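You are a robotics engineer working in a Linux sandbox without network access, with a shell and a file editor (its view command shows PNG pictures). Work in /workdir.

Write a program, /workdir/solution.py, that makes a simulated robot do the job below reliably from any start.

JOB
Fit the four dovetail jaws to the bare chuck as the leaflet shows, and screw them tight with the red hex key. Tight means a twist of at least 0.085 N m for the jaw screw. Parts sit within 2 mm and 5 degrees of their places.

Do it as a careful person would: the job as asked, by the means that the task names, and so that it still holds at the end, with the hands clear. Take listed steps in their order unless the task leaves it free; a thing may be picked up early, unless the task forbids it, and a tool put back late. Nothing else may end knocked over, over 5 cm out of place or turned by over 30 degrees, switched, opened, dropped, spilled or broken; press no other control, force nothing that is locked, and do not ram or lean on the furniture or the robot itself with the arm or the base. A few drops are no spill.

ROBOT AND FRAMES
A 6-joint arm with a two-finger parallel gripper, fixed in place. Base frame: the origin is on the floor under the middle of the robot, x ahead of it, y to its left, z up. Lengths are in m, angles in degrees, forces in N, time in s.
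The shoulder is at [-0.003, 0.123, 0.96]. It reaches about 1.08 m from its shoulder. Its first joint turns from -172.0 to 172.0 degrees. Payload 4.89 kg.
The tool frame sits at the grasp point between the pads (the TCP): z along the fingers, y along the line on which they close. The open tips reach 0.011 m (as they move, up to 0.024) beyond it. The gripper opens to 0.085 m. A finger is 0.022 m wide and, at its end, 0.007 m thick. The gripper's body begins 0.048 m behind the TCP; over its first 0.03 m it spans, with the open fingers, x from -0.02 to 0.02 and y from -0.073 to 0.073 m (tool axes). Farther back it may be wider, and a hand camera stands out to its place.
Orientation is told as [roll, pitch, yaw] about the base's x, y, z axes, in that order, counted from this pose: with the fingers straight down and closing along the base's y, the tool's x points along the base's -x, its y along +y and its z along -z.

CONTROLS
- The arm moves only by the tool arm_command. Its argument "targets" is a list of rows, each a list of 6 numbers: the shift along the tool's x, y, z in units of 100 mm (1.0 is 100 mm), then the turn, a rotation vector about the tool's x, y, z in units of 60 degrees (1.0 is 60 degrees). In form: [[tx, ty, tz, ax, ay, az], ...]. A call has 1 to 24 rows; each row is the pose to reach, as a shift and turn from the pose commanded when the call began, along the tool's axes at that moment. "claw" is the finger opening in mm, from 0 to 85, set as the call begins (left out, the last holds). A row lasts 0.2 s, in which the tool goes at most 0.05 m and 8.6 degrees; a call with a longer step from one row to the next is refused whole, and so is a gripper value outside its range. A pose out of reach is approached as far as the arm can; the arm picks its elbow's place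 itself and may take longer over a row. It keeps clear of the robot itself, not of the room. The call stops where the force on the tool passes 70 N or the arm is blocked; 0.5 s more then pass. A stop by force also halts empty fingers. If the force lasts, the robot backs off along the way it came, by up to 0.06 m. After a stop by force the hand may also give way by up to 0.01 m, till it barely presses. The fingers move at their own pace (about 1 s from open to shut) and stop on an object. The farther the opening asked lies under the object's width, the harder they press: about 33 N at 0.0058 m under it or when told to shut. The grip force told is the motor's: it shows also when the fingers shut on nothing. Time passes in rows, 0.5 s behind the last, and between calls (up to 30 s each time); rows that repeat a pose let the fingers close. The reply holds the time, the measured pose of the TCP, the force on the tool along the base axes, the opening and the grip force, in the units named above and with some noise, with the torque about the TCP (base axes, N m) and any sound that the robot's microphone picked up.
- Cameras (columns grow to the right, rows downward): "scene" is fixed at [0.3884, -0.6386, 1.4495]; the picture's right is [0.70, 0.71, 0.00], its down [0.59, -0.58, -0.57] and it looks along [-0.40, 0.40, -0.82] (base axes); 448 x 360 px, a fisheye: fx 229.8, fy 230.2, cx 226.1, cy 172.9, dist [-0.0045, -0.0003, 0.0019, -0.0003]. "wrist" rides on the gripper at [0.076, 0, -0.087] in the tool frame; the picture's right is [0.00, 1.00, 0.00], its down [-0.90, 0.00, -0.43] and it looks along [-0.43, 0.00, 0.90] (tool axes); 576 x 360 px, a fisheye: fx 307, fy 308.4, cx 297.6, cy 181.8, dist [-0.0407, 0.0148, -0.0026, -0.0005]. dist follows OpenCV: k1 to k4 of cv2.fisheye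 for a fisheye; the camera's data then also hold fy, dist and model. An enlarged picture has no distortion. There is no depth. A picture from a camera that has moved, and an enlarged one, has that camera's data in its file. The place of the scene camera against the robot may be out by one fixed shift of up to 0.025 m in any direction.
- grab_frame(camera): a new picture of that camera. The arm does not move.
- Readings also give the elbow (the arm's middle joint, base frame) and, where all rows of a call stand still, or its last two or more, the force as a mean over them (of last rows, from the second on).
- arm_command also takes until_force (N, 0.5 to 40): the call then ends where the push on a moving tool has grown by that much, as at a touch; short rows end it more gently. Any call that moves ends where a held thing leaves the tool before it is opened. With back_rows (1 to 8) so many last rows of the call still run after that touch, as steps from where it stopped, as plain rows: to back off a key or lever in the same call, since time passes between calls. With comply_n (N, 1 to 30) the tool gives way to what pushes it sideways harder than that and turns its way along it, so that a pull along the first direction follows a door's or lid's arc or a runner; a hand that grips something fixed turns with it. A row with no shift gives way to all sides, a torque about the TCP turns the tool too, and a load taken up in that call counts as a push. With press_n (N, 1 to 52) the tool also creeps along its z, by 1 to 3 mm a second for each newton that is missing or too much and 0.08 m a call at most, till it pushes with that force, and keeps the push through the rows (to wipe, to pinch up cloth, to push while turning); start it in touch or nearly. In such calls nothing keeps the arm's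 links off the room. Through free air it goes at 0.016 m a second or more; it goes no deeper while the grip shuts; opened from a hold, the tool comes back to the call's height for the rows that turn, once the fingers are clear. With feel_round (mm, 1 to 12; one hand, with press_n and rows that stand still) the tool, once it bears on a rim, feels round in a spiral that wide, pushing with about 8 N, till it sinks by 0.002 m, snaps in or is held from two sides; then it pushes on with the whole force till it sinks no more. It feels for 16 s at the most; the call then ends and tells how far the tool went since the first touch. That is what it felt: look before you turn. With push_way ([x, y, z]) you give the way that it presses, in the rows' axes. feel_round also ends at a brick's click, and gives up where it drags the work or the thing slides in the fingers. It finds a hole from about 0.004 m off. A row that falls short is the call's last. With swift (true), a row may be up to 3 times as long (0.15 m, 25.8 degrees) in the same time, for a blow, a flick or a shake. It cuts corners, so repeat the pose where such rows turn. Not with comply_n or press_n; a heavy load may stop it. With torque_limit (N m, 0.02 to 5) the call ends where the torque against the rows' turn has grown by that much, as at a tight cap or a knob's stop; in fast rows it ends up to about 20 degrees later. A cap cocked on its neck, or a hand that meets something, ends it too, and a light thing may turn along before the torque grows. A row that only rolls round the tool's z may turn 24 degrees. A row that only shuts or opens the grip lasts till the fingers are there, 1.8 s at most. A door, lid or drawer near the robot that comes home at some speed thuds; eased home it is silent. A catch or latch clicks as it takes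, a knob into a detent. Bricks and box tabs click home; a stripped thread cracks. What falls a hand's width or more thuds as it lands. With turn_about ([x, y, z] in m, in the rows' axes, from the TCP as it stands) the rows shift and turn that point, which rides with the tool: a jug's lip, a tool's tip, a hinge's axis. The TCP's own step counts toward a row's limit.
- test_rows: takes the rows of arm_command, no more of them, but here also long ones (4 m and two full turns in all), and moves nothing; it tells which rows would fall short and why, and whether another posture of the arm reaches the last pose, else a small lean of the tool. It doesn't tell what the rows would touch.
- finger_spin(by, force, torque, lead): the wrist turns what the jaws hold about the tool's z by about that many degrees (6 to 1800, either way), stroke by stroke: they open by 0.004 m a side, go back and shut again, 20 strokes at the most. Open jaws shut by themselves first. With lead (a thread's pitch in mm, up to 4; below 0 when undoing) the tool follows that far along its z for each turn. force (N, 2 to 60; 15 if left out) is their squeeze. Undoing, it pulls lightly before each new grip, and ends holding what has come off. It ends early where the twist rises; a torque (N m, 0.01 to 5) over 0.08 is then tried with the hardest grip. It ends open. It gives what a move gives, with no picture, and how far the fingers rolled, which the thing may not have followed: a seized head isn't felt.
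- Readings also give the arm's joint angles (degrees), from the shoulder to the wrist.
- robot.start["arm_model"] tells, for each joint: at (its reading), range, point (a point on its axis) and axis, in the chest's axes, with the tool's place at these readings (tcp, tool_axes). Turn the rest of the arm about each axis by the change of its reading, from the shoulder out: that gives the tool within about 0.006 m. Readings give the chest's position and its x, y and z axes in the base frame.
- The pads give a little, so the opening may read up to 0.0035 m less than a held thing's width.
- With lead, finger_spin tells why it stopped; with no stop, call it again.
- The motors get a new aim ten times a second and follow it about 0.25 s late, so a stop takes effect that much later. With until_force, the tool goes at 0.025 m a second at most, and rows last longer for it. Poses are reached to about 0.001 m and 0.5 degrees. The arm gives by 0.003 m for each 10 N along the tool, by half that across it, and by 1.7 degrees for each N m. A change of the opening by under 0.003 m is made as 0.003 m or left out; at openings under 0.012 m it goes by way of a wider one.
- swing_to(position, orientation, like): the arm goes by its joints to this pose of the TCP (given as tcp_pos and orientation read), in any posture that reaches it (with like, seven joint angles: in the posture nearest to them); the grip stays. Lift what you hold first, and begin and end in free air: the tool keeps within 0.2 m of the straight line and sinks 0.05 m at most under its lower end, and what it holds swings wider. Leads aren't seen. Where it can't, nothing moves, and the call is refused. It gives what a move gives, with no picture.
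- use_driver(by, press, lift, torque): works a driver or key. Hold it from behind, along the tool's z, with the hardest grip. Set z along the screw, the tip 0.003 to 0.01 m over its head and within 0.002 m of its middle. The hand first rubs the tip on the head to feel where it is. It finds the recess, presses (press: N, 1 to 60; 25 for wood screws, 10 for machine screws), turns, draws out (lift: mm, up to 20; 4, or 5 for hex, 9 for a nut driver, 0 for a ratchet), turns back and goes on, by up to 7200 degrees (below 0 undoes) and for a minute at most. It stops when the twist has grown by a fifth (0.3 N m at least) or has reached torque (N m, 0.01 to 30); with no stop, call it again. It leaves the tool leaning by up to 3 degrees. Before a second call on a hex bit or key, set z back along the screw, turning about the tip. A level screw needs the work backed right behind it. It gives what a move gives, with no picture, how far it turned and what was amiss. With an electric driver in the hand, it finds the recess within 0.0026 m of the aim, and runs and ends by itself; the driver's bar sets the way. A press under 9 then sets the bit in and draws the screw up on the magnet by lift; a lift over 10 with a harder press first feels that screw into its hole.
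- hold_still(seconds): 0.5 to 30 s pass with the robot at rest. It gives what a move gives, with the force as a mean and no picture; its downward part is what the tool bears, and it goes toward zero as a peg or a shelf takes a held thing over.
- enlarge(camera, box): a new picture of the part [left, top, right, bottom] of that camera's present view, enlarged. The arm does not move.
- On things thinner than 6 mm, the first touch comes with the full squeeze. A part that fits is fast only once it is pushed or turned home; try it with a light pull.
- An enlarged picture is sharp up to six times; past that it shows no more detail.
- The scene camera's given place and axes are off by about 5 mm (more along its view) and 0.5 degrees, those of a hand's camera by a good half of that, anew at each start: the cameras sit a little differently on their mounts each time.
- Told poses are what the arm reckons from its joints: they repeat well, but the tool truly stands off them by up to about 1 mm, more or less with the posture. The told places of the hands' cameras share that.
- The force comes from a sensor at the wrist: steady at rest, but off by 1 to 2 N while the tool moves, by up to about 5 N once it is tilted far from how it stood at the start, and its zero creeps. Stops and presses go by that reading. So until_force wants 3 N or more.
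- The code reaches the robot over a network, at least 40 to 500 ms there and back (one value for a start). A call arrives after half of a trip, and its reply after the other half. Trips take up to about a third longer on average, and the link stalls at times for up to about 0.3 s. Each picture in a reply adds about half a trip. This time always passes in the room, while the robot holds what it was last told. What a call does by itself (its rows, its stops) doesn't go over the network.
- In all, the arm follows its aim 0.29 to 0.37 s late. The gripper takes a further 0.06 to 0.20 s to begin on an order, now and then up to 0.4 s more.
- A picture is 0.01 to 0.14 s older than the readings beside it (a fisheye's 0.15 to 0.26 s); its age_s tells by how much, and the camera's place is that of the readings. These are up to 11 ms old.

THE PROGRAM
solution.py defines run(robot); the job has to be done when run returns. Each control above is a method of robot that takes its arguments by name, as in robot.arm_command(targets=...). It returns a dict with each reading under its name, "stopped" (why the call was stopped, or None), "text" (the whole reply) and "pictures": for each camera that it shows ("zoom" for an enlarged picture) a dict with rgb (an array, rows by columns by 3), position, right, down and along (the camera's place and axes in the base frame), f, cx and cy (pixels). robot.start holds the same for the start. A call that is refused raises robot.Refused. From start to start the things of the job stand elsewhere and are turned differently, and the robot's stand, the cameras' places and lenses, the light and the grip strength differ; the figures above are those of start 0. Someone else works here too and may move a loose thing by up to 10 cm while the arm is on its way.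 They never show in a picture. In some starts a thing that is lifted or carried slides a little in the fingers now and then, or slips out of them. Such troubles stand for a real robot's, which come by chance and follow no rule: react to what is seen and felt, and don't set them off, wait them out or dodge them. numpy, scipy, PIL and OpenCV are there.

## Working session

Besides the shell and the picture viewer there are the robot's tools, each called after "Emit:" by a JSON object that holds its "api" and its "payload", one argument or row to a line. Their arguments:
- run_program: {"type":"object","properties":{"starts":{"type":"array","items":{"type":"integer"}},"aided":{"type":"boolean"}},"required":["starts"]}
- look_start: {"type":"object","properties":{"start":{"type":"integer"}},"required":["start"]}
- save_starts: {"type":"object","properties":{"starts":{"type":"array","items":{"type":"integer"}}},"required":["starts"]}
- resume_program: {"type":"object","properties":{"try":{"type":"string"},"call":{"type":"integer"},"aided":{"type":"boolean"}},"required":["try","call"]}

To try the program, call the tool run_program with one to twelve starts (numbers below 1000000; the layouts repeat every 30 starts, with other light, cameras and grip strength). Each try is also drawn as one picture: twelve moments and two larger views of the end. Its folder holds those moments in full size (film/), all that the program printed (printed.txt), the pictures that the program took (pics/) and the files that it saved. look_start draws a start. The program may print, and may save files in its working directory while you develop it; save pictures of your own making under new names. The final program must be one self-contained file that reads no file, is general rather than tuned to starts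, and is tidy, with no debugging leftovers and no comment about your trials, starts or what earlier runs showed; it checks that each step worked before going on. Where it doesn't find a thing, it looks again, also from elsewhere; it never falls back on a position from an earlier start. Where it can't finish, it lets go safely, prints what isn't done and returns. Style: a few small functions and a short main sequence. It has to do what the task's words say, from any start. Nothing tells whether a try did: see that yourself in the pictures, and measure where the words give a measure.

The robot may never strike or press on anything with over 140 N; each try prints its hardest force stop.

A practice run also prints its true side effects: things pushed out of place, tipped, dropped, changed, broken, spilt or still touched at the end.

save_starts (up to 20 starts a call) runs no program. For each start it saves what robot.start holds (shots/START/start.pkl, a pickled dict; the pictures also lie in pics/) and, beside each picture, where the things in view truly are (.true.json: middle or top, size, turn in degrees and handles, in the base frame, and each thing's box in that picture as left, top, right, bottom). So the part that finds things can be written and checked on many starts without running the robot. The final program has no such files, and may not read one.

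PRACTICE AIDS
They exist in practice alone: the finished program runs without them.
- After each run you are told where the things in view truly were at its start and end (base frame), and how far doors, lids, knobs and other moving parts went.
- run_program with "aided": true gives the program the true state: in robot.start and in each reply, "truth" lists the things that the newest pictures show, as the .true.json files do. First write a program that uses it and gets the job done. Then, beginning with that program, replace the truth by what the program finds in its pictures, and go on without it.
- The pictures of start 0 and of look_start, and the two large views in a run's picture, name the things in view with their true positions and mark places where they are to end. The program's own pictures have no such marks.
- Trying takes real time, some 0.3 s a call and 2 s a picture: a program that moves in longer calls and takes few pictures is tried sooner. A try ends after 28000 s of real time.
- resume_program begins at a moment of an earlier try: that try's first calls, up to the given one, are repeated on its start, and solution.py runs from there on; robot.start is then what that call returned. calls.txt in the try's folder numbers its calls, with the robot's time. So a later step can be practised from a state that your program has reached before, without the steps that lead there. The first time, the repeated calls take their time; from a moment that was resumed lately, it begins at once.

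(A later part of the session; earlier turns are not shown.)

```bash
cd /workdir; cat mk.sh; wc -l src/*.py; cat src/a_vision.py
```

```text
#!/bin/bash
cd /workdir; cat src/a_vision.py src/b_job.py src/z_debug.py $1 > solution.py; python3 -c "import ast;ast.parse(open('solution.py').read())"
  315 src/a_vision.py
  770 src/b_job.py
   66 src/z_debug.py
 1151 total
"""Fits the four dovetail jaws to the chuck, sets their screws and tightens them with the red hex key.

Poses are 4 x 4 matrices in the base frame; lengths are in m and angles in degrees.
"""
import contextlib
import itertools
from collections import namedtuple

import cv2
import numpy as np
from numpy.linalg import inv, norm
from scipy.ndimage import gaussian_filter1d
from scipy.optimize import least_squares
from scipy.spatial.distance import cdist
from scipy.spatial.transform import Rotation
from scipy.stats import theilslopes

MM = 0.001
BENCH_Z, RACK_Z, SLIDE_Z, KEY_Z = 0.740, 0.770, 0.818, 0.850   # heights of top faces
CAMERA = (0.076, 0, -0.087)                      # in the tool frame
DOWN = np.diag([-1.0, 1, -1, 1])                 # fingers straight down
LOOK = 0.09                                      # a last look is taken from this far back
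LEAN = 50                                        # the hand leans this far at most
Posture = namedtuple("Posture", "swing twist stretch joints")
Fit = namedtuple("Fit", "pose share camera_error")
Grasp = namedtuple("Grasp", "pose opening width cost direct")
Part = namedtuple("Part", "name solid mark colour outline likeness sags tumbles grasps pinches")
Thing = namedtuple("Thing", "part pose")


class Mishap(Exception):
    """A step did not go as it should."""


class Defeat(Exception):
    """Trying again is of no use."""


# ---------------------------------------------------------------- geometry

def pose(x=0.0, y=0.0, z=0.0, roll=0.0, pitch=0.0, yaw=0.0):
    result = np.eye(4)
    result[:3, :3] = Rotation.from_euler("xyz", [roll, pitch, yaw], degrees=True).as_matrix()
    result[:3, 3] = x, y, z
    return result


def placed(frame, points):
    return np.asarray(points) @ frame[:3, :3].T + frame[:3, 3]


def raised(frame, height):
    return pose(z=height) @ frame


def unit(vectors):
    return vectors / norm(vectors, axis=-1, keepdims=True)


def heading(vector):
    return np.degrees(np.arctan2(vector[1], vector[0]))


def tilt(frame):
    return np.degrees(np.arccos(np.clip(frame[2, 2], -1, 1)))


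def tipped(frame, angle):
    """The frame, turned about its origin until it has this tilt."""
    axes = pose(*frame[:3, 3], yaw=heading(frame[:, 2]))
    return axes @ pose(pitch=angle - tilt(frame)) @ inv(axes) @ frame


def wrapped(angle, period=360):
    return (angle + period / 2) % period - period / 2


def gap(a, b):
    return norm(a[:2, 3] - b[:2, 3])


def distance(a, b):
    """How far apart two poses are, at the worst of a few points 0.05 m from the origin."""
    points = np.vstack([np.zeros(3), 0.05 * np.eye(3)])
    return norm(placed(a, points) - placed(b, points), axis=1).max()


def square(half, step):
    """A flat grid of points round the origin."""
    ticks = np.arange(-round(half / step), round(half / step) + 1) * step
    return np.stack(np.meshgrid(ticks, ticks, [0.0], indexing="ij"), -1)[:, :, 0]


# ---------------------------------------------------------------- shapes

class Solid:
    """A shape made of lofts, each a row of convex rings of corners (mm). It keeps its triangles
    and points along its edges, with each edge's direction and the normals of its two faces."""

    def __init__(self, *lofts, spacing=1.5):
        triangles, samples = [], []
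        for loft in lofts:
            corners = np.reshape(loft, (-1, 3)) * MM
            rings = np.arange(len(corners)).reshape(len(loft), -1)
            walls = [[a[i - 1], a[i], b[i], b[i - 1]] for a, b in zip(rings, rings[1:]) for i in range(len(a))]
            normals = {}
            for face in [rings[0][::-1], rings[-1], *walls]:
                normal = unit(np.cross(corners[face], np.roll(corners[face], -1, 0)).sum(0))
                normals.update({edge: normal for edge in zip(face, np.roll(face, -1))})
                triangles += [corners[[face[0], *pair]] for pair in zip(face[1:], face[2:])]
            for a, b in (edge for edge in normals if edge[0] < edge[1]):
                way = corners[b] - corners[a]
                count = max(1, round(norm(way) / MM / spacing))
                samples += [(corners[a] + way * (i + 0.5) / count, unit(way), normals[a, b], normals[b, a]) for i in range(count)]
        self.triangles, self.samples = np.array(triangles), np.array(samples)
        self.corners = np.unique(self.triangles.reshape(-1, 3), axis=0)
        self.middle, self.size = (self.corners.min(0) + self.corners.max(0)) / 2, np.ptp(self.corners, axis=0).max()

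    def lowest(self, place):
        return placed(place, self.corners)[:, 2].min()

    def edges(self, eye, creases):
        """The edge points in sight from the eye, their directions, and the way across them and outward."""
        points, ways, left, right = np.moveaxis(self.samples, 1, 0)
        facing = np.sign(np.sum(left * (eye - points), 1))
        shown = (facing * np.sum(right * (eye - points), 1) < 0) | creases & (np.sum(left * right, 1) < 0.7)
        points, ways = points[shown], (ways * facing[:, None])[shown]
        weights = (points - eye) @ inv(self.triangles - eye + 1e-9 * np.eye(3))
        shown = ~((weights > 1e-6).all(2) & (weights.sum(2) > 1.002)).any(0) & (norm(np.cross(ways, unit(eye - points)), axis=1) > 0.3)
        return points[shown], ways[shown], unit(np.cross(ways, eye - points))[shown]

    def shadow(self, place, sight, step, size):
        """Its silhouette on a square grid in the plane z = 0, seen along that line of sight."""
        points = placed(place, self.triangles)
        flat = (points - points[..., 2:] * sight / sight[2])[..., 1::-1] / step + size // 2
        picture = np.zeros((size, size), np.uint8)
        for triangle in np.int32(flat * 16):
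            cv2.fillConvexPoly(picture, triangle, 1, shift=4)
        return picture


def ring(radius, z, x=0.0, angles=range(0, 360, 20)):
    return [(x + radius * np.cos(a), radius * np.sin(a), z) for a in np.radians(angles)]


def prism(corners, bottom, top):
    return [[(x, y, z) for x, y, *_ in corners] for z in (bottom, top)]


def handle_loft():
    """A bar of 71 x 16 x 16 mm with rounded edges."""
    corners = np.array(ring(1, 0, 0, [quarter + angle for quarter in range(0, 360, 90) for angle in (1, 30, 60, 89)]))[:, :2]
    return [[(side * (31.3 + 4.2 * np.sin(bend)), y, z - 8) for y, z in 3.6 * np.sign(corners) + 4.2 * np.cos(bend) * corners]
            for side in (-1, 1) for bend in np.radians((0, 30, 60, 85)[::side])]


# A jaw's origin lies under it, on the axis of the chuck that it is fitted to; x points outward.
# The origins of the chuck, a screw and the key lie in the middle of their tops.
SLIDES = Solid(*(placed(pose(yaw=yaw), loft) for yaw in (0, 90, 180, 270) for loft in (
    prism([(13, -9), (46, -9), (46, 9), (13, 9)], -5, 0), [ring(2.7, 0.05, 39, range(0, 360, 45))])), [ring(11, -5)], spacing=3)
SPAN = np.linspace(-43, 43, 9)
JAW_SHAPE = Solid(prism(ring(47.1, 0, 2.8, SPAN) + ring(17, 0, 2.8, (43, -43)), 3, 11.5),
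                  *(prism([(19, 9.5 * side), (47.6, 9.5 * side), (38, 27.6 * side)], 0, 3) for side in (1, -1)),
                  np.swapaxes([ring(radius, z, 2.8, SPAN) for radius, z in ((22.6, 11.5), (27.2, 11.5), (27.6, 27.5), (18.3, 27.5))], 0, 1),
                  *([ring(radius, z, x, range(0, 360, 30))] for radius, z, x in ((3.25, 11.55, 39), (3.7, 2.95, 39), (3.7, 2.95, 25))))
SCREW_SHAPE = Solid([ring(radius, z) for radius, z in ((2.4, -18), (2.95, -17.3), (2.95, -6), (4.85, -6), (4.85, -0.6), (4.3, 0))], spacing=1)
KEY_SHAPE = Solid(handle_loft(), [ring(5.1, -38), ring(8, -16)], prism(ring(2.8, 0, 0, range(30, 390, 60)), -106, -38))
HANDLE = Solid(handle_loft(), [ring(5.1, -38), ring(8, -16)])
KEY_HOLE = Solid([ring(3.2, 0)])


# ---------------------------------------------------------------- seeing

# Weights on the logarithms of red, green and blue.
DARK, GREY, BLACK, RED = np.array([(-0.33, -0.34, -0.33), (-1, 0, 1), (-1.5, 0, 0.8), (1, -1, 0)])


def fingertip(opening):
    """How far the fingers reach beyond the TCP at this opening, both in mm."""
    return np.interp(opening, (20, 40, 65, 85), (24.3, 22.5, 17.8, 11))


class View:
    """A picture of the wrist camera; error is how the camera truly sits on its mount."""

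    def __init__(self, picture, tool, opening, error):
        self.lens, self.tool, self.opening = picture, tool, opening
        self.image = np.log(cv2.GaussianBlur(picture["rgb"].astype(np.float32), (0, 0), 0.8) + 10)
        self.mount(error)

    def mount(self, error):
        self.pose = self.tool @ pose(*CAMERA) @ error
        self.pose[:3, :3] = self.pose[:3, :3] @ self.tool[:3, :3].T @ np.transpose([self.lens[key] for key in ("right", "down", "along")])

    def unhidden(self, points):
        """Which of these points lie in the picture and not behind the hand."""
        u, v = pixels(self.lens, placed(inv(self.pose), points))
        height, width = self.image.shape[:2]
        x, y, z = np.moveaxis(placed(inv(self.tool), points) - CAMERA, -1, 0) / MM
        x, z = np.maximum(-x, 1e-3), np.maximum(z, 1e-3)
        enters, leaves = 63 / x, np.minimum(np.minimum(88 / x, (88.7 + fingertip(self.opening)) / z), 1)
        hidden = (enters < leaves) & (abs(y) * leaves > self.opening / 2 + 0.6) | (z < 0.8 * x) & (abs(y) > 0.1 * x)
        return (u > 0) & (u < width - 1) & (v > 0) & (v < height - 1) & ~hidden

    def colours(self, points):
        """Log colours at a 2-D array of points."""
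        u, v = pixels(self.lens, placed(inv(self.pose), points))
        return cv2.remap(self.image, np.float32(u), np.float32(v), cv2.INTER_LINEAR, None, cv2.BORDER_REPLICATE)


def pixels(lens, points):
    x, y, z = np.moveaxis(points, -1, 0)
    scale = 1 / np.maximum(z, 1e-6)
    if lens.get("model") == "fisheye":
        radius = np.hypot(x, y) + 1e-9
        angle = np.arctan2(radius, z)
        scale = angle * np.polyval([*lens["dist"][::-1], 1], angle ** 2) / radius
    return lens["cx"] + lens["f"] * x * scale, lens["cy"] + lens.get("fy", lens["f"]) * y * scale


def spot(view, frame, half, solid, colour, places, count=1):
    """Slides a solid's silhouettes, in each of these places, over the frame's plane.
    Gives the best matches as (correlation, pose)."""
    step, sight = solid.size / (40 if half < 0.1 else 22), -placed(inv(frame), view.pose[:3, 3])
    grid, size, scores = square(half + solid.size, step), 2 * round(solid.size / step) + 1, []
    image, seen = np.float32(view.colours(placed(frame, grid)) @ colour), np.float32(view.unhidden(placed(frame, grid)))
    for place in places:
        inside = solid.shadow(place, sight, step, size)
        mask = np.float32(cv2.distanceTransform(1 - inside, cv2.DIST_L2, 3) < size / 12)
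        mask /= mask.sum()
        share = np.sum(mask * inside)
        mean, power, cover, match = (cv2.filter2D(layer, -1, np.float32(kernel)) for layer, kernel in (
            (image, mask), (image ** 2, mask), (seen, mask), (image, mask * (inside - share) / np.sqrt(share - share ** 2))))
        scores.append(match / np.sqrt(abs(power - mean ** 2) + 0.06 ** 2) * (cover > 0.8))
    best, found = np.max(scores, 0) * (abs(grid).max(2) < half), []
    for _ in range(count):
        at = np.unravel_index(best.argmax(), best.shape)
        found.append((best[at], frame @ pose(*grid[at]) @ places[np.argmax([score[at] for score in scores])]))
        best[norm(grid - grid[at], axis=-1) < solid.size / 2] = 0
    return found


def turned(place, angles):
    return [pose(yaw=angle) @ place for angle in angles]


def trace(view, thing, solid, colour, reach):
    """Searches across a solid's edges. Gives their points and directions, the camera's rays to the
    edges found, and how many were looked for. With a colour, only the silhouette counts."""
    points, ways, normals = solid.edges(placed(inv(thing), view.pose[:3, 3]), colour is None)
    across = np.arange(-reach, reach, 0.05 * MM)
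    lines = placed(thing, points[:, None] + across[:, None] * normals[:, None])
    slope = gaussian_filter1d(view.colours(lines), 2.5, axis=1, order=1) * 8
    strength = norm(slope @ np.transpose([DARK, 1.5 * GREY, RED]), axis=2) if colour is None else -slope @ colour
    at = (strength * np.exp(-0.5 * (across / reach) ** 2)).argmax(1)
    seen = view.unhidden(placed(thing, points))
    good = seen & (strength.max(1) > 0.04)
    return points[good], ways[good], placed(inv(view.pose), lines[np.arange(len(at)), at][good]), seen.sum()


def refine(views, solid, guess, slack, reaches=None, axes=np.eye(4), colour=None):
    """Fits a solid to the pictures. Slack: how far it may be off along the axes (mm) and about them and,
    with six more, the camera. Gives the pose, the share of its edges that were found and the camera's error."""
    slack = np.pad(slack, (0, 12 - len(slack))) * np.tile([MM, MM, MM, 1, 1, 1], 2)
    pivot = pose(*placed(guess, solid.middle) - axes[:3, 3]) @ axes

    def state(free):
        values = slack.copy()
        values[slack > 0] *= free
        error = pose(*values[6:])
        for view in views if slack[6] else ():
            view.mount(error)
        return pivot @ pose(*values[:6]) @ inv(pivot) @ guess, error

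    def misses(free):
        thing, result = state(free)[0], []
        for view, (points, ways, rays, _) in zip(views, found):
            camera = inv(thing) @ view.pose
            result.append(np.sum((points - camera[:3, 3]) * unit(np.cross(rays @ camera[:3, :3].T, ways)), 1) / MM)
        return np.concatenate(result)

    free = np.zeros(np.count_nonzero(slack))
    for reach in reaches or (4, 3, 2, 1.3, 0.8)[2 * (solid.size < 0.03):]:
        thing = state(free)[0]
        found = [trace(view, thing, solid, colour, reach * MM) for view in views]
        free = least_squares(lambda f: np.append(reach / 2 * np.arctan(misses(f) * 2 / reach), f), free, xtol=1e-3, ftol=1e-3).x
    thing, error = state(free)
    return Fit(thing, np.sum(abs(misses(free)) < 0.35) / max(10, sum(result[3] for result in found)), error)


def tumbles(solid, tilts, spins):
    """Poses with the solid's middle at the origin, tilted every way and spun about its own axis."""
    return [pose(pitch=tilt, yaw=yaw) @ pose(yaw=spin) @ pose(*-solid.middle) for tilt in tilts for spin in spins
            for yaw in np.linspace(0, 360, round(22 * np.sin(np.radians(tilt))) + 1, endpoint=False)]


def sighting(views, point, half, part, places):
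    """Matches a part's silhouettes near a point in each view. Gives the mean correlation and where the sights cross."""
    matches = [spot(view, pose(*point), half, part.mark, part.colour, places)[0] for view in views]
    eyes = np.array([view.pose[:3, 3] for view in views])
    sights = unit(np.array([placed(match, part.mark.middle) for _, match in matches]) - eyes)
    across = np.eye(3) - sights[:, :, None] * sights[:, None]
    return np.mean([score for score, _ in matches]), np.linalg.solve(across.sum(0), np.einsum("nij,nj->i", across, eyes))


def study(views, points, part):
    """Fits a part that may lie any way near one of the points to views from several sides."""
    size, some = part.mark.size, part.tumbles[::len(part.tumbles) // 50]
    _, point = max((sighting(views, point, 0.008 + size / 4, part, some) for point in points), key=lambda match: match[0])
    _, point = sighting(views, point, size / 4, part, some)
    ranked = sorted(((*sighting(views, point, size / 6, part, [place]), place) for place in part.tumbles), key=lambda match: -match[0])
    fits = [refine(views, part.solid, pose(*centre) @ place, (5, 5, 5, 15, 15, 15), (6, 4, 3, 2, 1.3, 0.8, 0.8)[2 * (size < 0.03):],
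                   colour=part.outline) for _, centre, place in ranked[:12]]
    dbg("study", part.name, ranked[0][0], [round(f.share, 2) for f in fits])  #D
    return max(fits, key=lambda fit: fit.share)
```

```bash
cd /workdir; cat src/b_job.py | head -520
```

```text
def middle(thing):
    return placed(thing.pose, thing.part.solid.middle)


def upright(place):
    return tilt(place) < 10


def read(view, guess, reach=0.02, turns=range(-12, 13, 6)):
    """A thing that rests like the guess, within reach of it and turned by one of the turns, or None."""
    part = guess.part
    centre = pose(*placed(guess.pose, part.mark.middle))
    score, best = spot(view, centre, reach, part.mark, part.colour, turned(inv(centre) @ guess.pose, [0] if part is SCREW else turns))[0]
    fit = refine([view], part.mark, best, (5, 5, 0, 0, 0, 10 * (part is not SCREW)), colour=part.outline)
    dbg("read", part.name, score, fit.share, fit.pose)  #D
    return Thing(part, fit.pose) if fit.share > 0.55 and score > part.likeness else None


# ---------------------------------------------------------------- parts and how to hold them

def jaw_grasps():
    """Across the wall or by the wall's ends; only an upright hand across the wall fits between the other jaws."""
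    for (turn, opening, width), lean in itertools.product(((90, 24, 12.7), (-90, 24, 12.7), (0, 50, 37), (180, 50, 37)), range(-32, 33, 8)):
        tips = pose(0.0238, 0, 0.0145 + 0.011 * np.sin(np.radians(abs(lean))), yaw=turn) @ DOWN @ pose(pitch=lean)
        yield Grasp(tips @ pose(z=-0.0243), opening, width, abs(lean) / 8 + opening / 24, lean == 0 and opening == 24)


# A pinch is a point on a part (mm), the line along which the pads may close there, and the width between them.
# In a screw's usual grasp the pads sit outward of it, to pass the jaw's wall.
X, Y, Z = np.eye(3)
JAW = Part("jaw", JAW_SHAPE, JAW_SHAPE, GREY, None, 0, (0, 4), tumbles(JAW_SHAPE, (0, 22, 45, 68, 90, 115, 141, 160, 180), range(0, 360, 24)), list(jaw_grasps()),
           [((23.8, 0, 20), X, 12.7), ((22.9, 0, 22), Y, 37), ((37.2, 0, 7), Y, 64.2), ((36, 20, 6), Z, 11.5), ((36, -20, 6), Z, 11.5)])
SCREW = Part("screw", SCREW_SHAPE, SCREW_SHAPE, BLACK, DARK, 0.6, (0,), tumbles(SCREW_SHAPE, (60, 78, 100, 120, 180), [0]),
             [Grasp(pose(0.005, 0, 0.019, yaw=turn) @ DOWN, 20, 9.7, 0, True) for turn in (180, 0)],
             [((0, 0, z), np.array(line), width) for z, width in ((-3, 9.7), (-13, 5.5)) for line in ring(1, 0, 0, range(0, 180, 30))]
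             + [((0, 0, -9), Z, 18)])
KEY = Part("key", KEY_SHAPE, HANDLE, RED, None, 0.76, (0, 3, 6, 9), tumbles(HANDLE, (70, 90, 110, 180), range(0, 180, 20)),
           [Grasp(pose(z=-0.012, yaw=turn) @ DOWN, 30, 15.6, 0, True) for turn in (0, 180)],
           [((0, 0, -8), X, 71), ((0, 0, -8), Y, 15.6), ((22, 0, -8), Z, 15.6), ((-22, 0, -8), Z, 15.6)])


def pinch_grasps(thing):
    """Grasps for a thing that has fallen over or is hard to reach, each with the pose that the level pads give it."""
    for point, line, width in thing.part.pinches:
        line = thing.pose[:3, :3] @ line
        frame = pose(*placed(thing.pose, np.array(point) * MM), yaw=heading(line))
        place = frame @ pose(pitch=np.degrees(np.arcsin(0.999 * line[2]))) @ inv(frame) @ thing.pose
        for turn, lean, offset, depth in itertools.product((90, -90), range(-LEAN, LEAN + 1, 10), (-9, -6, 0, 6, 9), (3.5, 6)):
            tips = inv(place) @ frame @ pose(yaw=turn) @ DOWN @ pose(pitch=lean) @ pose(offset * MM, 0, depth * MM)
            x, y, z = placed(inv(tips), thing.part.solid.samples[:, 0]).T / MM
            in_the_way = (abs(x) < 12) & (abs(y) > width / 2 + 1.5) & (z < 1) | (x > -40) & (z < -65)
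            if abs(line[2]) < 0.5 and not in_the_way.any():
                slant = tilt(tips @ DOWN)
                cost = slant / 10 + 4 * (slant > LEAN) + (lean / 30) ** 2 + abs(offset) / 6 - depth / 2 + 3 * abs(line[2]) + 15
                yield place, Grasp(tips @ pose(z=-fingertip(width) * MM), min(85, width + 12), width, cost, False)


def grasps(thing):
    """All grasps on a thing, each with the pose that the thing then has."""
    if upright(thing.pose):
        yield from ((thing.pose @ pose(yaw=spin), grasp) for grasp in thing.part.grasps for spin in (0, 180)[:1 + (thing.part is SCREW)])
    if thing.part is JAW or not upright(thing.pose):
        yield from pinch_grasps(thing)


# ---------------------------------------------------------------- moving

def posture(tool):
    """The arm's heading, the angle of its last joint, its stretch from the shoulder and where its wrist joints lie."""
    wrist, shoulder = placed(tool, (0, 0, -0.242)), (0.06, 0, 0.96)
    swing = heading(wrist - shoulder) - np.degrees(np.arcsin(0.133 / max(0.133, norm((wrist - shoulder)[:2]))))
    side = pose(yaw=swing)[:3, 1]
    outward = unit(np.cross(tool[:3, 2], side))
    joints = [wrist, wrist - 0.1 * outward, wrist - 0.1 * outward - 0.133 * side]
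    return Posture(swing, heading((-outward @ tool[:3, 0], outward @ tool[:3, 1])), norm(joints[2] - shoulder), joints)


def hand_balls(opening):
    """Balls (x, y, z, radius) that cover the hand, in the tool frame."""
    balls, half, tip = [(0, 0, -75, 38), (0, 0, -120, 40), (0, 0, -170, 45), (76, 0, -100, 30), (40, 0, -110, 30)], opening / 2, fingertip(opening - 12)
    for side in (-1, 1):
        balls += [(x, side * (half + 3.5), tip - 5.3, 5) for x in (-7, 7)] + [(x, side * (half + y), tip, 0) for x in (-11, 11) for y in (0, 7)]
        balls += [(0, side * (half + 8), tip - 26, 12), (0, side * (half + 18), -25, 16), (0, side * 45, -55, 22)]
    return np.array(balls) * MM


class Hand:
    """The arm, the fingers and the wrist camera. The load is the thing held, in the tool frame."""

    def __init__(self, robot):
        self.robot, self.camera_error = robot, np.eye(4)
        self.load = self.grasp = None
        self.note(robot.start)
        self.first = self.look()

    def note(self, reply):
        self.pose = pose(*reply["tcp_pos"], *reply["orientation"]) @ DOWN
        self.width, self.force = reply["grip_width"] / MM, norm(reply["wrist_force"])
        if self.load and self.width < self.grasp.width / 2:
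            name, self.load = self.load.part.name, None
            raise Mishap(f"the {name} slipped out of the fingers")
        return reply["stopped"]

    def send(self, steps, **options):
        rows = [[*step[:3, 3] * 10, *Rotation.from_matrix(step[:3, :3]).as_rotvec(degrees=True) / 60] for step in steps]
        return self.note(self.robot.arm_command(targets=np.array(rows).tolist(), **options))

    def path(self, goal):
        """Steps along the straight line to the goal that turn the way the last joint can go."""
        start, end = posture(self.pose), posture(goal)
        turn, shift = end.twist - end.swing - start.twist + start.swing, inv(self.pose) @ goal
        lean = Rotation.from_matrix((shift @ pose(yaw=-turn))[:3, :3]).as_rotvec()
        count = int(max(norm(shift[:3, 3]) / 0.04, (abs(turn) + np.degrees(norm(lean))) / 8)) + 1
        for share in np.arange(1, count + 1) / count:
            step = pose(*shift[:3, 3] * share, yaw=turn * share)
            step[:3, :3] = Rotation.from_rotvec(lean * share).as_matrix() @ step[:3, :3]
            yield step

    def move(self, goal, within=0.004, **options):
        """Goes to the goal through free air."""
        for _ in range(4):
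            start, steps = self.pose, list(self.path(goal))[:20]
            stopped = self.send(steps + steps[-1:], **options)
            if stopped or self.force > 12:
                self.send([next(self.path(start))])
                raise Mishap(stopped or "the hand met something")
            if distance(self.pose, goal) < within:
                return
        raise Mishap("the arm fell short")

    def miss(self, goal):
        """The way, in the tool frame, from the fingertips or the foot of the load to where the goal has them."""
        point = (0, 0, 0.024)
        if self.load:
            solid = self.load.part.solid
            point = placed(self.load.pose, (*solid.middle[:2], solid.corners[:, 2].min()))
        return placed(inv(self.pose) @ goal, point) - point

    def above(self, goal):
        return -self.pose[2, :3] @ self.miss(goal)

    def shift(self, way, **options):
        count = int(norm(way) / 0.02) + 1
        return self.send([pose(*way * min(1, row / count)) for row in range(1, count + 2)], **options)

    def aim(self, goal, **options):
        """Goes to the goal as exactly as the arm can."""
        self.move(goal, **options)
        for _ in range(3):
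            if norm(self.miss(goal)) > 0.25 * MM:
                self.shift(self.miss(goal))

    def touch(self, goal, force=4):
        """Goes gently towards the goal; tells whether something was in the way."""
        return bool(self.shift(self.miss(goal), until_force=force))

    def lift(self, height):
        stopped = self.shift(self.pose[2, :3] * height)
        if stopped:
            raise Mishap(stopped)

    def press(self, force, **options):
        self.send([np.eye(4)] * 4, press_n=force, push_way=(-self.pose[2, :3]).tolist(), **options)

    def grip(self, opening):
        self.send([np.eye(4)], claw=opening)

    def release(self):
        """Opens the fingers and draws them back."""
        self.load = None
        self.grip(self.grasp.opening - 3)
        self.shift(np.array([0, 0, -0.05]))

    def look(self, at=None, half=0.05):
        """The whole picture, or an enlargement of what lies within half of a point."""
        if at is None:
            return View(self.robot.grab_frame(camera="wrist")["pictures"]["wrist"], self.pose, self.width, self.camera_error)
        first = self.first
        point = placed(inv(first.pose) @ first.tool @ inv(self.pose), at[:3])
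        reach = np.clip(half / norm(point) * first.lens["f"], 48, 180)
        u, v = np.clip(pixels(first.lens, point), reach, np.array(first.image.shape[1::-1]) - reach)
        box = [int(u - reach), int(v - reach), int(u + reach), int(v + reach)]
        return View(self.robot.enlarge(camera="wrist", box=box)["pictures"]["zoom"], self.pose, self.width, self.camera_error)

    def look_at(self, thing):
        return self.look(placed(thing.pose, thing.part.mark.middle), 0.012 + 0.55 * thing.part.mark.size)

    def measure(self):
        """Sees how the load sits, for it may sink, slide or turn between the pads; tells whether it was clearly seen."""
        part, before, pads, fits = self.load.part, self.pose @ self.load.pose, self.pose @ pose(z=0.015), []
        view, firm = self.look_at(Thing(part, before)), self.grasp.direct and part is not JAW
        slack = (1, 0.5, 3, 0.5, 1.5, 0) if firm else (3, 0.5, 3, 0.5, 4, 4 * (part is JAW))
        for slide, turn, twist in itertools.product((0, -4, 4), (0, -5, 5), (0, -6, 6)[:1 + 2 * (part is JAW)]):
            if all(fit.share < (0.5 if part is SCREW else 0.8) for fit in fits):
                guess = pads @ pose(slide * MM, pitch=turn, yaw=twist) @ inv(pads) @ before
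                fits += [refine([view], part.solid, raised(guess, -sag * MM), slack, axes=self.pose, colour=part.outline) for sag in part.sags]
        fit = max(fits, key=lambda fit: fit.share - (30 if firm else 5) * norm(placed(fit.pose - before, part.solid.corners)[:, :2], axis=1).max())
        dbg("measure", part.name, [round(f.share, 2) for f in (fits[0], fit)], inv(self.pose) @ fit.pose @ self.grasp.pose)  #D
        if fit.share > 0.6:
            self.load = Thing(part, inv(self.pose) @ fit.pose)
        return fit.share > 0.6

    def holding_at(self, goal):
        """The tool pose that has the load at the goal."""
        return goal @ inv(self.load.pose)


# ---------------------------------------------------------------- the workplace

def chuck_in(hand, view):
    """The chuck's pose, with x away from the robot, if the view shows its cross of dark slides."""
    for score, guess in spot(view, pose(*hand.pose[:2, 3], SLIDE_Z), 0.8, SLIDES, DARK, turned(pose(), range(0, 90, 6)), 2):
        if score > 0.5:
            close = hand.look(guess[:3, 3], 0.08)
            _, guess = spot(close, guess, 0.02, SLIDES, DARK, turned(pose(), range(-6, 7, 2)))[0]
            chuck, share, _ = refine([close], SLIDES, guess, (5, 5, 0, 0, 0, 3), colour=DARK)
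            dbg("find_chuck", score, share, chuck)  #D
            if share > 0.5:
                return chuck @ pose(yaw=90 * round((heading(chuck[:, 3]) - heading(chuck[:, 0])) / 90))


def find_chuck(hand):
    """Looks round from above; while the chuck is not in sight, goes on to whatever looks most like the red key."""
    place, keys = hand.pose[:2, 3], []
    for _ in range(4):
        for pitch, yaw in ((0, 0), (-20, 0), (-20, -35), (-20, 35), (-20, 70)):
            hand.move(pose(*place, 1.32, 0, pitch, yaw) @ DOWN @ pose(z=0.12), claw=85)
            view = hand.look()
            chuck = chuck_in(hand, view)
            if chuck is not None:
                return chuck
            keys += spot(view, pose(*place, KEY_Z), 0.8, HANDLE, RED, turned(pose(), range(0, 180, 12)), 2)
        _, key = max(keys, key=lambda match: match[0])
        keys = [(score - (gap(other, key) < 0.1), other) for score, other in keys]
        place = unit(key[:2, 3]) * np.clip(norm(key[:2, 3]) - 0.1, 0.55, 0.75)
    raise Mishap("the chuck is not to be seen")


def calibrate(hand, chuck):
    """Measures the chuck, and with it how the camera sits on the hand, from five sides."""
    views = []
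    for x, y, z, yaw in ((-0.04, 0.06, 0.15, 0), (-0.04, -0.06, 0.15, 0), (0, 0, 0.06, 0), (0, 0, 0.06, -90), (0, 0, 0.06, 90)):
        hand.move(chuck @ pose(x, y, z, yaw=yaw) @ DOWN)
        views.append(hand.look(chuck[:3, 3], 0.07))
        if len(views) == 1:
            chuck = spot(views[0], chuck, 0.03, SLIDES, DARK, turned(pose(), range(-4, 5)))[0][1]
    chuck, share, hand.camera_error = refine(views, SLIDES, chuck, (5, 5, 0, 0, 0, 3, 3, 3, 4, 0.4, 0.4, 0.4), (9, 6, 4, 2.5, 1.5, 1, 0.8))
    dbg("calibrate", share, chuck, hand.camera_error)  #D
    if share < 0.55:
        raise Mishap("the chuck could not be measured")
    return chuck


class Seat:
    """A jaw's place on the chuck, and how far the work on it has come."""

    def __init__(self, name, place):
        self.name, self.place, self.jaw = name, place, None
        self.tried = self.screwed = self.tight = False

    def screw(self, height=0.021):
        """The screw's pose with its top at this height over the jaw's foot."""
        return self.jaw @ pose(0.039, 0, height)


class Bench:
    """What stands round the chuck. Its frame lies on the bench under the chuck; the rack's lies at the
    mouth of the key's hole, with y along the rack."""

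    def __init__(self, hand, chuck):
        self.hand, self.frame = hand, raised(chuck, BENCH_Z - SLIDE_Z)
        self.seats = [Seat(name, chuck @ pose(z=-0.003, yaw=yaw)) for name, yaw in (("right", -90), ("left", 90), ("far", 0), ("near", 180))]
        self.things, self.failed_grasps, self.vacated, self.rack, self.pulled = [], [], [], None, 0.0
        self.left, self.leaflet = 0.2, (0, 0.2)
        self.measure_limits(self.overview())

    def overview(self, x=0.0, y=0.03):
        self.travel(self.frame @ pose(x, y, 0.36) @ DOWN)
        if self.hand.width < 80:
            self.hand.grip(85)
        return self.hand.look()

    def measure_limits(self, view):
        """Finds the bench's edge by the wall, and the foot of the leaflet."""
        grid = square(0.34, 0.004)
        x, y = grid[:, 0, 0], grid[0, :, 1]
        colours = view.colours(placed(self.frame, grid))
        across = np.median(colours[abs(x) < 0.16], 0)
        self.left = y[(norm(across - gaussian_filter1d(across, 4, axis=0), axis=1) * (y > 0.12)).argmax()] - 0.004
        wood = abs(colours @ GREY - np.median(across @ GREY)) < 0.25
        feet = x[np.cumsum(wood[:, abs(y) < 0.1] - 0.2, 0).argmax(0)]
        self.leaflet = theilslopes(feet, y[abs(y) < 0.1])[:2]
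        dbg("limits", self.left, self.leaflet)  #D

    def bushes(self):
        return [self.rack @ pose(0, 0.0535 + 0.046 * index, 0.013, yaw=90) for index in (3, 2, 1, 0)]

    def guesses(self, view, part):
        """Where an overview suggests that things of this part stand."""
        if part is SCREW:
            return self.bushes() if self.rack is not None else []
        if part is KEY:
            matches = spot(view, raised(self.frame, KEY_Z - BENCH_Z), 0.33, HANDLE, RED, turned(pose(), range(0, 180, 6)), 2)
        else:
            matches = spot(view, self.frame @ pose(-0.04, 0.04), 0.3, part.mark, GREY, turned(pose(-0.0325), range(0, 360, 15)), 10)
        return [guess for score, guess in matches if score > 0.5 and self.on_bench(placed(guess, part.mark.middle))]

    def on_bench(self, point):
        x, y, _ = placed(inv(self.frame), point)
        return np.hypot(x, y) > 0.06 and x < np.polyval(self.leaflet, y) + 0.03 and -0.26 < y < self.left

    def is_new(self, thing):
        return all(norm(middle(thing) - middle(other)) > min(0.02, 0.6 * thing.part.solid.size) for other in self.found(thing.part))

    def found(self, part):
        return [thing for thing in self.things if thing.part is part]

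    def missing(self, part):
        loose = 1 if part is KEY else sum(seat.jaw is None if part is JAW else not seat.screwed for seat in self.seats)
        return loose > len(self.found(part))

    def search(self, view, part):
        """Adds the things of this part that an overview shows."""
        for guess in (Thing(part, place) for place in self.guesses(view, part)):
            if self.missing(part) and self.is_new(guess):
                thing = read(self.hand.look_at(guess), guess, 0.015, range(0, 360, 6) if part is JAW else range(-12, 13, 6))
                if thing and self.is_new(thing):
                    self.add(thing)

    def hunt(self, views, part):
        """Looks closely at whatever else in the overviews could be a fallen thing of this part."""
        plane, places, studied = self.frame @ pose(-0.04, 0, 0.008), part.tumbles[::len(part.tumbles) // 40], []
        matches = [(score, placed(guess, part.mark.middle), view.pose[:3, 3]) for view in views
                   for score, guess in spot(view, plane, 0.28, part.mark, part.colour, places, 25) if score > 0.4]
        for _, point, eye in sorted(matches, key=lambda match: -match[0]):
            known = [(placed(thing.pose, thing.part.mark.middle), thing.part.mark.size / 2) for thing in self.things]
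            known += [(placed(self.frame, (0, 0, 0.06)), 0.05)] + [(other, 0.008 + part.mark.size / 3) for other in studied]
            unexplained = all(norm(np.cross(unit(point - eye), centre - eye)) > radius for centre, radius in known)
            if self.missing(part) and len(studied) < 12 and self.on_bench(point) and unexplained:
                studied.append(point)
                points = np.linspace(point, point + 0.03 * (eye - point) / (eye - point)[2], 3)
                place, share, _ = study(self.close_views(points[1], 0.03 + 0.8 * part.mark.size), points, part)
                thing = Thing(part, raised(place, max(0, BENCH_Z - part.solid.lowest(place))))
                dbg("hunt", part.name, point, share, place, tilt(place), part.solid.lowest(place))  #D
                if share > 0.48 and -0.006 < part.solid.lowest(place) - BENCH_Z < 0.04 and self.is_new(thing):
                    self.add(thing)

    def close_views(self, point, half):
        """Pictures of a point from the three sides where the chuck is least in the way."""
        tools = [self.inward(pose(*point, yaw=heading(point) + turn) @ DOWN, 0.92) for turn in range(-150, 151, 60)]
        tools = sorted(tools, key=lambda tool: (abs(posture(tool).twist) > 165) - gap(tool @ pose(*CAMERA), self.frame))[:3]
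        views = []
        for tool in sorted(tools, key=lambda tool: posture(tool).twist):
            self.travel(tool)
            views.append(self.hand.look(point, half))
        return views

    def add(self, thing):
        if thing.part is KEY and upright(thing.pose) and (self.rack is None or gap(self.rack, thing.pose) > 0.015):
            self.rack = thing.pose @ pose(z=RACK_Z - KEY_Z, yaw=180 * (thing.pose[:3, 1] @ self.frame[:3, 0] > 0))
        self.things.append(thing)

    def survey(self, wanted):
        """Looks from more and more places until the key, the loose jaws and the wanted part are all found."""
        self.things, views, parts = [], [], (KEY, JAW, SCREW)[:2 + (wanted is SCREW)]
        for place in ((0, 0.03), (-0.18, 0.03), (-0.1, 0.14), (0, -0.12), (-0.2, -0.1)):
            if any(map(self.missing, parts)):
                views.append(self.overview(*place))
                for part in filter(self.missing, parts):
                    self.search(views[-1], part)
        for part in filter(self.missing, parts):
            self.hunt(views, part)

    def find_hole(self):
        """Measures where the key's hole is; a key in the hand hangs just over it."""
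        self.travel(min((raised(self.rack, 0.136) @ grasp.pose for grasp in KEY.grasps), key=lambda tool: abs(posture(tool).twist)))
        score, hole = spot(self.hand.look(self.rack[:3, 3], 0.025), self.rack, 0.012, KEY_HOLE, DARK, [pose()])[0]
        dbg("key hole", score, inv(self.rack) @ hole)  #D
        if score > 0.6:
            self.rack = hole

    def clearance(self, centres, radii, but=None):
        """The least distance of some balls from the wall, the leaflet and all that stands on the bench."""
        x, y, z = placed(inv(self.frame), centres).T
        gaps = [self.left + 0.02 - y, np.polyval(self.leaflet, y) + 0.36 * z - x, np.maximum(y + 0.25, z - 0.045), np.maximum(y + 0.27, z - 0.08),
                np.max([abs(x) - 0.056, abs(y) - 0.076, z - 0.011], 0)]
        gaps += [np.maximum(np.hypot(x, y) - radius, z - top) for radius, top in ((0.052, 0.09), (0.032, 0.103))]
        if self.rack is not None:
            x, y, z = placed(inv(self.rack), centres).T
            gaps.append(np.max([abs(x) - 0.032, abs(y - 0.1) - 0.122, z + 0.001 - 0.014 * any(seat.jaw is None for seat in self.seats)], 0))
        gaps += [cdist(centres, placed(thing.pose, thing.part.solid.samples[::4, 0])).min(1) for thing in self.things if thing is not but]
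        return np.min(np.array(gaps) - radii)

    def awkwardness(self, tool, opening, but=None):
        """0 for a pose with room to spare, growing as it nears a limit; infinite past one."""
        arm, balls = posture(tool), hand_balls(opening)
        centres, radii = np.vstack([placed(tool, balls[:, :3]), arm.joints]), np.append(balls[:, 3], [0.06] * 3)
        spare = 0.812 - max(arm.stretch, posture(raised(tool, 0.05)).stretch, posture(raised(tool, 0.11)).stretch - 0.005)
        if spare < 0 or abs(arm.twist) > 160 or min(centres[:, 2] - radii) < BENCH_Z - 0.0005:
            return np.inf
        room = min(self.clearance(centres - back * tool[:3, 2], radii, but) for back in (0, LOOK / 4, LOOK))
        return np.inf if room < 0 else 10 * max(0, 1 - room / 0.015) ** 2 + 5 * max(0, 1 - spare / 0.015) ** 2 + abs(arm.twist) / 300

    def inward(self, tool, height):
        """The nearest place above this pose where the hand, pointing straight down, can turn freely."""
        x, y, z = placed(inv(self.frame), tool[:3, 3])
        x, y = min(x, np.polyval(self.leaflet, y) - 0.07), min(y, self.left - 0.1)
        result = tipped(tool, 180)
        result[:3, 3] = placed(self.frame, (x, y, max(z, height - BENCH_Z)))
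        result[:2, 3] *= min(1, 0.9 / norm(result[:2, 3]))
        return result

    def carry_low(self, goal):
        """Takes a jaw towards the goal without rising, as far as the way is free; tells whether that is all the way."""
        start, end = self.inward(self.hand.pose, 0), self.inward(goal, 0)
        way = np.linspace(start[:3, 3], (*end[:2, 3], start[2, 3]), 30)
        free = list(itertools.takewhile(lambda point: self.clearance(point[None], 0.047) > 0, way))
        if free and gap(self.hand.pose, goal) > 0.02:
            end[:3, 3] = free[-1]
            for stop in (start, end):
                if distance(self.hand.pose, stop) > 0.008:
                    self.hand.move(stop, 0.02)
        return len(free) == len(way)

    def travel(self, goal, **options):
        """Goes up, across above all that stands on the bench, and down to the goal."""
        hand, part = self.hand, self.hand.load and self.hand.load.part
        if part is JAW and self.carry_low(goal):
            return hand.move(goal)
        height = max(0.905, 0.861 + norm(placed(hand.load.pose, part.solid.corners), axis=1).max() if part else 0)
        here, there = (raised(end, np.clip(height - end[2, 3], 0, 0.1)) for end in (hand.pose, goal))
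        for stop in (here, self.inward(here, height), self.inward(there, height), there):
            if min(distance(here, there), distance(stop, hand.pose), distance(stop, goal)) > 0.008:
                hand.move(stop, 0.02)
        hand.move(goal, **options)


# ---------------------------------------------------------------- picking and placing

def suits(grasp, goal):
    return grasp.direct and abs(posture(goal @ grasp.pose).twist) < 150


def choose(bench, part, goal):
    """The easiest way to take a thing of the part to the goal: its cost, the thing, the thing's pose and the grasp."""
    plans = []
    for thing in bench.found(part):
        for place, grasp in grasps(thing):
            failures = sum(distance(place @ grasp.pose, failed) < 0.012 for failed in bench.failed_grasps)
            cost = bench.awkwardness(place @ grasp.pose, grasp.opening, thing) + grasp.cost + 3 * (not suits(grasp, goal)) + 2 * failures
            plans.append((cost, thing, place, grasp))
    return min(plans, key=lambda plan: plan[0], default=(np.inf, None, None, None))


def last_look(bench, thing):
    """The exact pose of an upright thing under the hand; a look from the side shows how the key leans."""
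    hand = bench.hand
    view = hand.look_at(thing)
    seen = read(view, thing, 0.012)
    if seen is None:
        raise Mishap(f"the {thing.part.name} is not where it was")
    if thing.part is not KEY:
        return seen.pose
    hand.move(min((hand.pose @ pose(yaw=turn) for turn in (70, -70)), key=lambda tool: bench.awkwardness(tool, 45)))
    return refine([view, hand.look(middle(seen), 0.06)], KEY_SHAPE, seen.pose, (3, 3, 1, 3, 3, 3)).pose


def grab(hand, part, place, grasp):
    """Closes the fingers on a thing just ahead of them, lifts it and sees how it sits."""
    hand.aim(place @ grasp.pose @ pose(z=-0.03), claw=grasp.opening)
    if hand.touch(place @ grasp.pose, 8) and norm(hand.miss(place @ grasp.pose)) > 0.003:
        raise Mishap("the fingers met something")
    hand.grip(0)
    hand.grasp = grasp
    if abs(hand.width - grasp.width) > 3:
        hand.release()
        raise Mishap(f"the fingers did not close on the {part.name}")
    centring = pose(y=-placed(inv(hand.pose) @ place, grasp.pose[:3, 3])[1])
    hand.load = Thing(part, centring @ inv(hand.pose) @ place)
    hand.lift(0.055)
    hand.measure()


def take(bench, thing, place, grasp):
    """Goes to a thing on the bench and lifts it."""
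    hand, part = bench.hand, thing.part
    bench.things = [other for other in bench.things if other is not thing]
    bench.failed_grasps.append(place @ grasp.pose)
    if part is KEY and not grasp.direct:
        bench.find_hole()
    hand.grip(min(85, grasp.opening + 15))
    bench.travel(place @ grasp.pose @ pose(z=-LOOK))
    if upright(thing.pose):
        place = last_look(bench, Thing(part, place))
        bench.vacated += [inv(bench.rack) @ place] if part is SCREW else []
    grab(hand, part, place, grasp)
    bench.failed_grasps.pop()


def fetch(bench, part, goal):
    """Takes a thing of the part in a grasp that suits the goal, setting it down to grasp it anew if need be."""
    for _ in range(8):
        for _ in range(2):
            if not bench.found(part):
                bench.survey(part)
        if not bench.found(part):
            raise Defeat(f"a {part.name} is nowhere to be seen")
        cost, thing, place, grasp = choose(bench, part, goal)
        dbg("plan", part.name, cost, *([] if thing is None else [thing.pose, place @ grasp.pose, grasp.opening, tilt(grasp.pose @ DOWN)]))  #D
        if cost < np.inf:
            take(bench, thing, place, grasp)
            if suits(grasp, goal):
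                return
            put_away(bench, goal)
        elif part is not JAW and bench.pulled < 0.04 and any(upright(thing.pose) for thing in bench.found(part)):
            slide_rack(bench, 0.025)
        else:
            raise Mishap(f"no {part.name} can be grasped")
    raise Defeat(f"no {part.name} can be brought into the right grasp")
```

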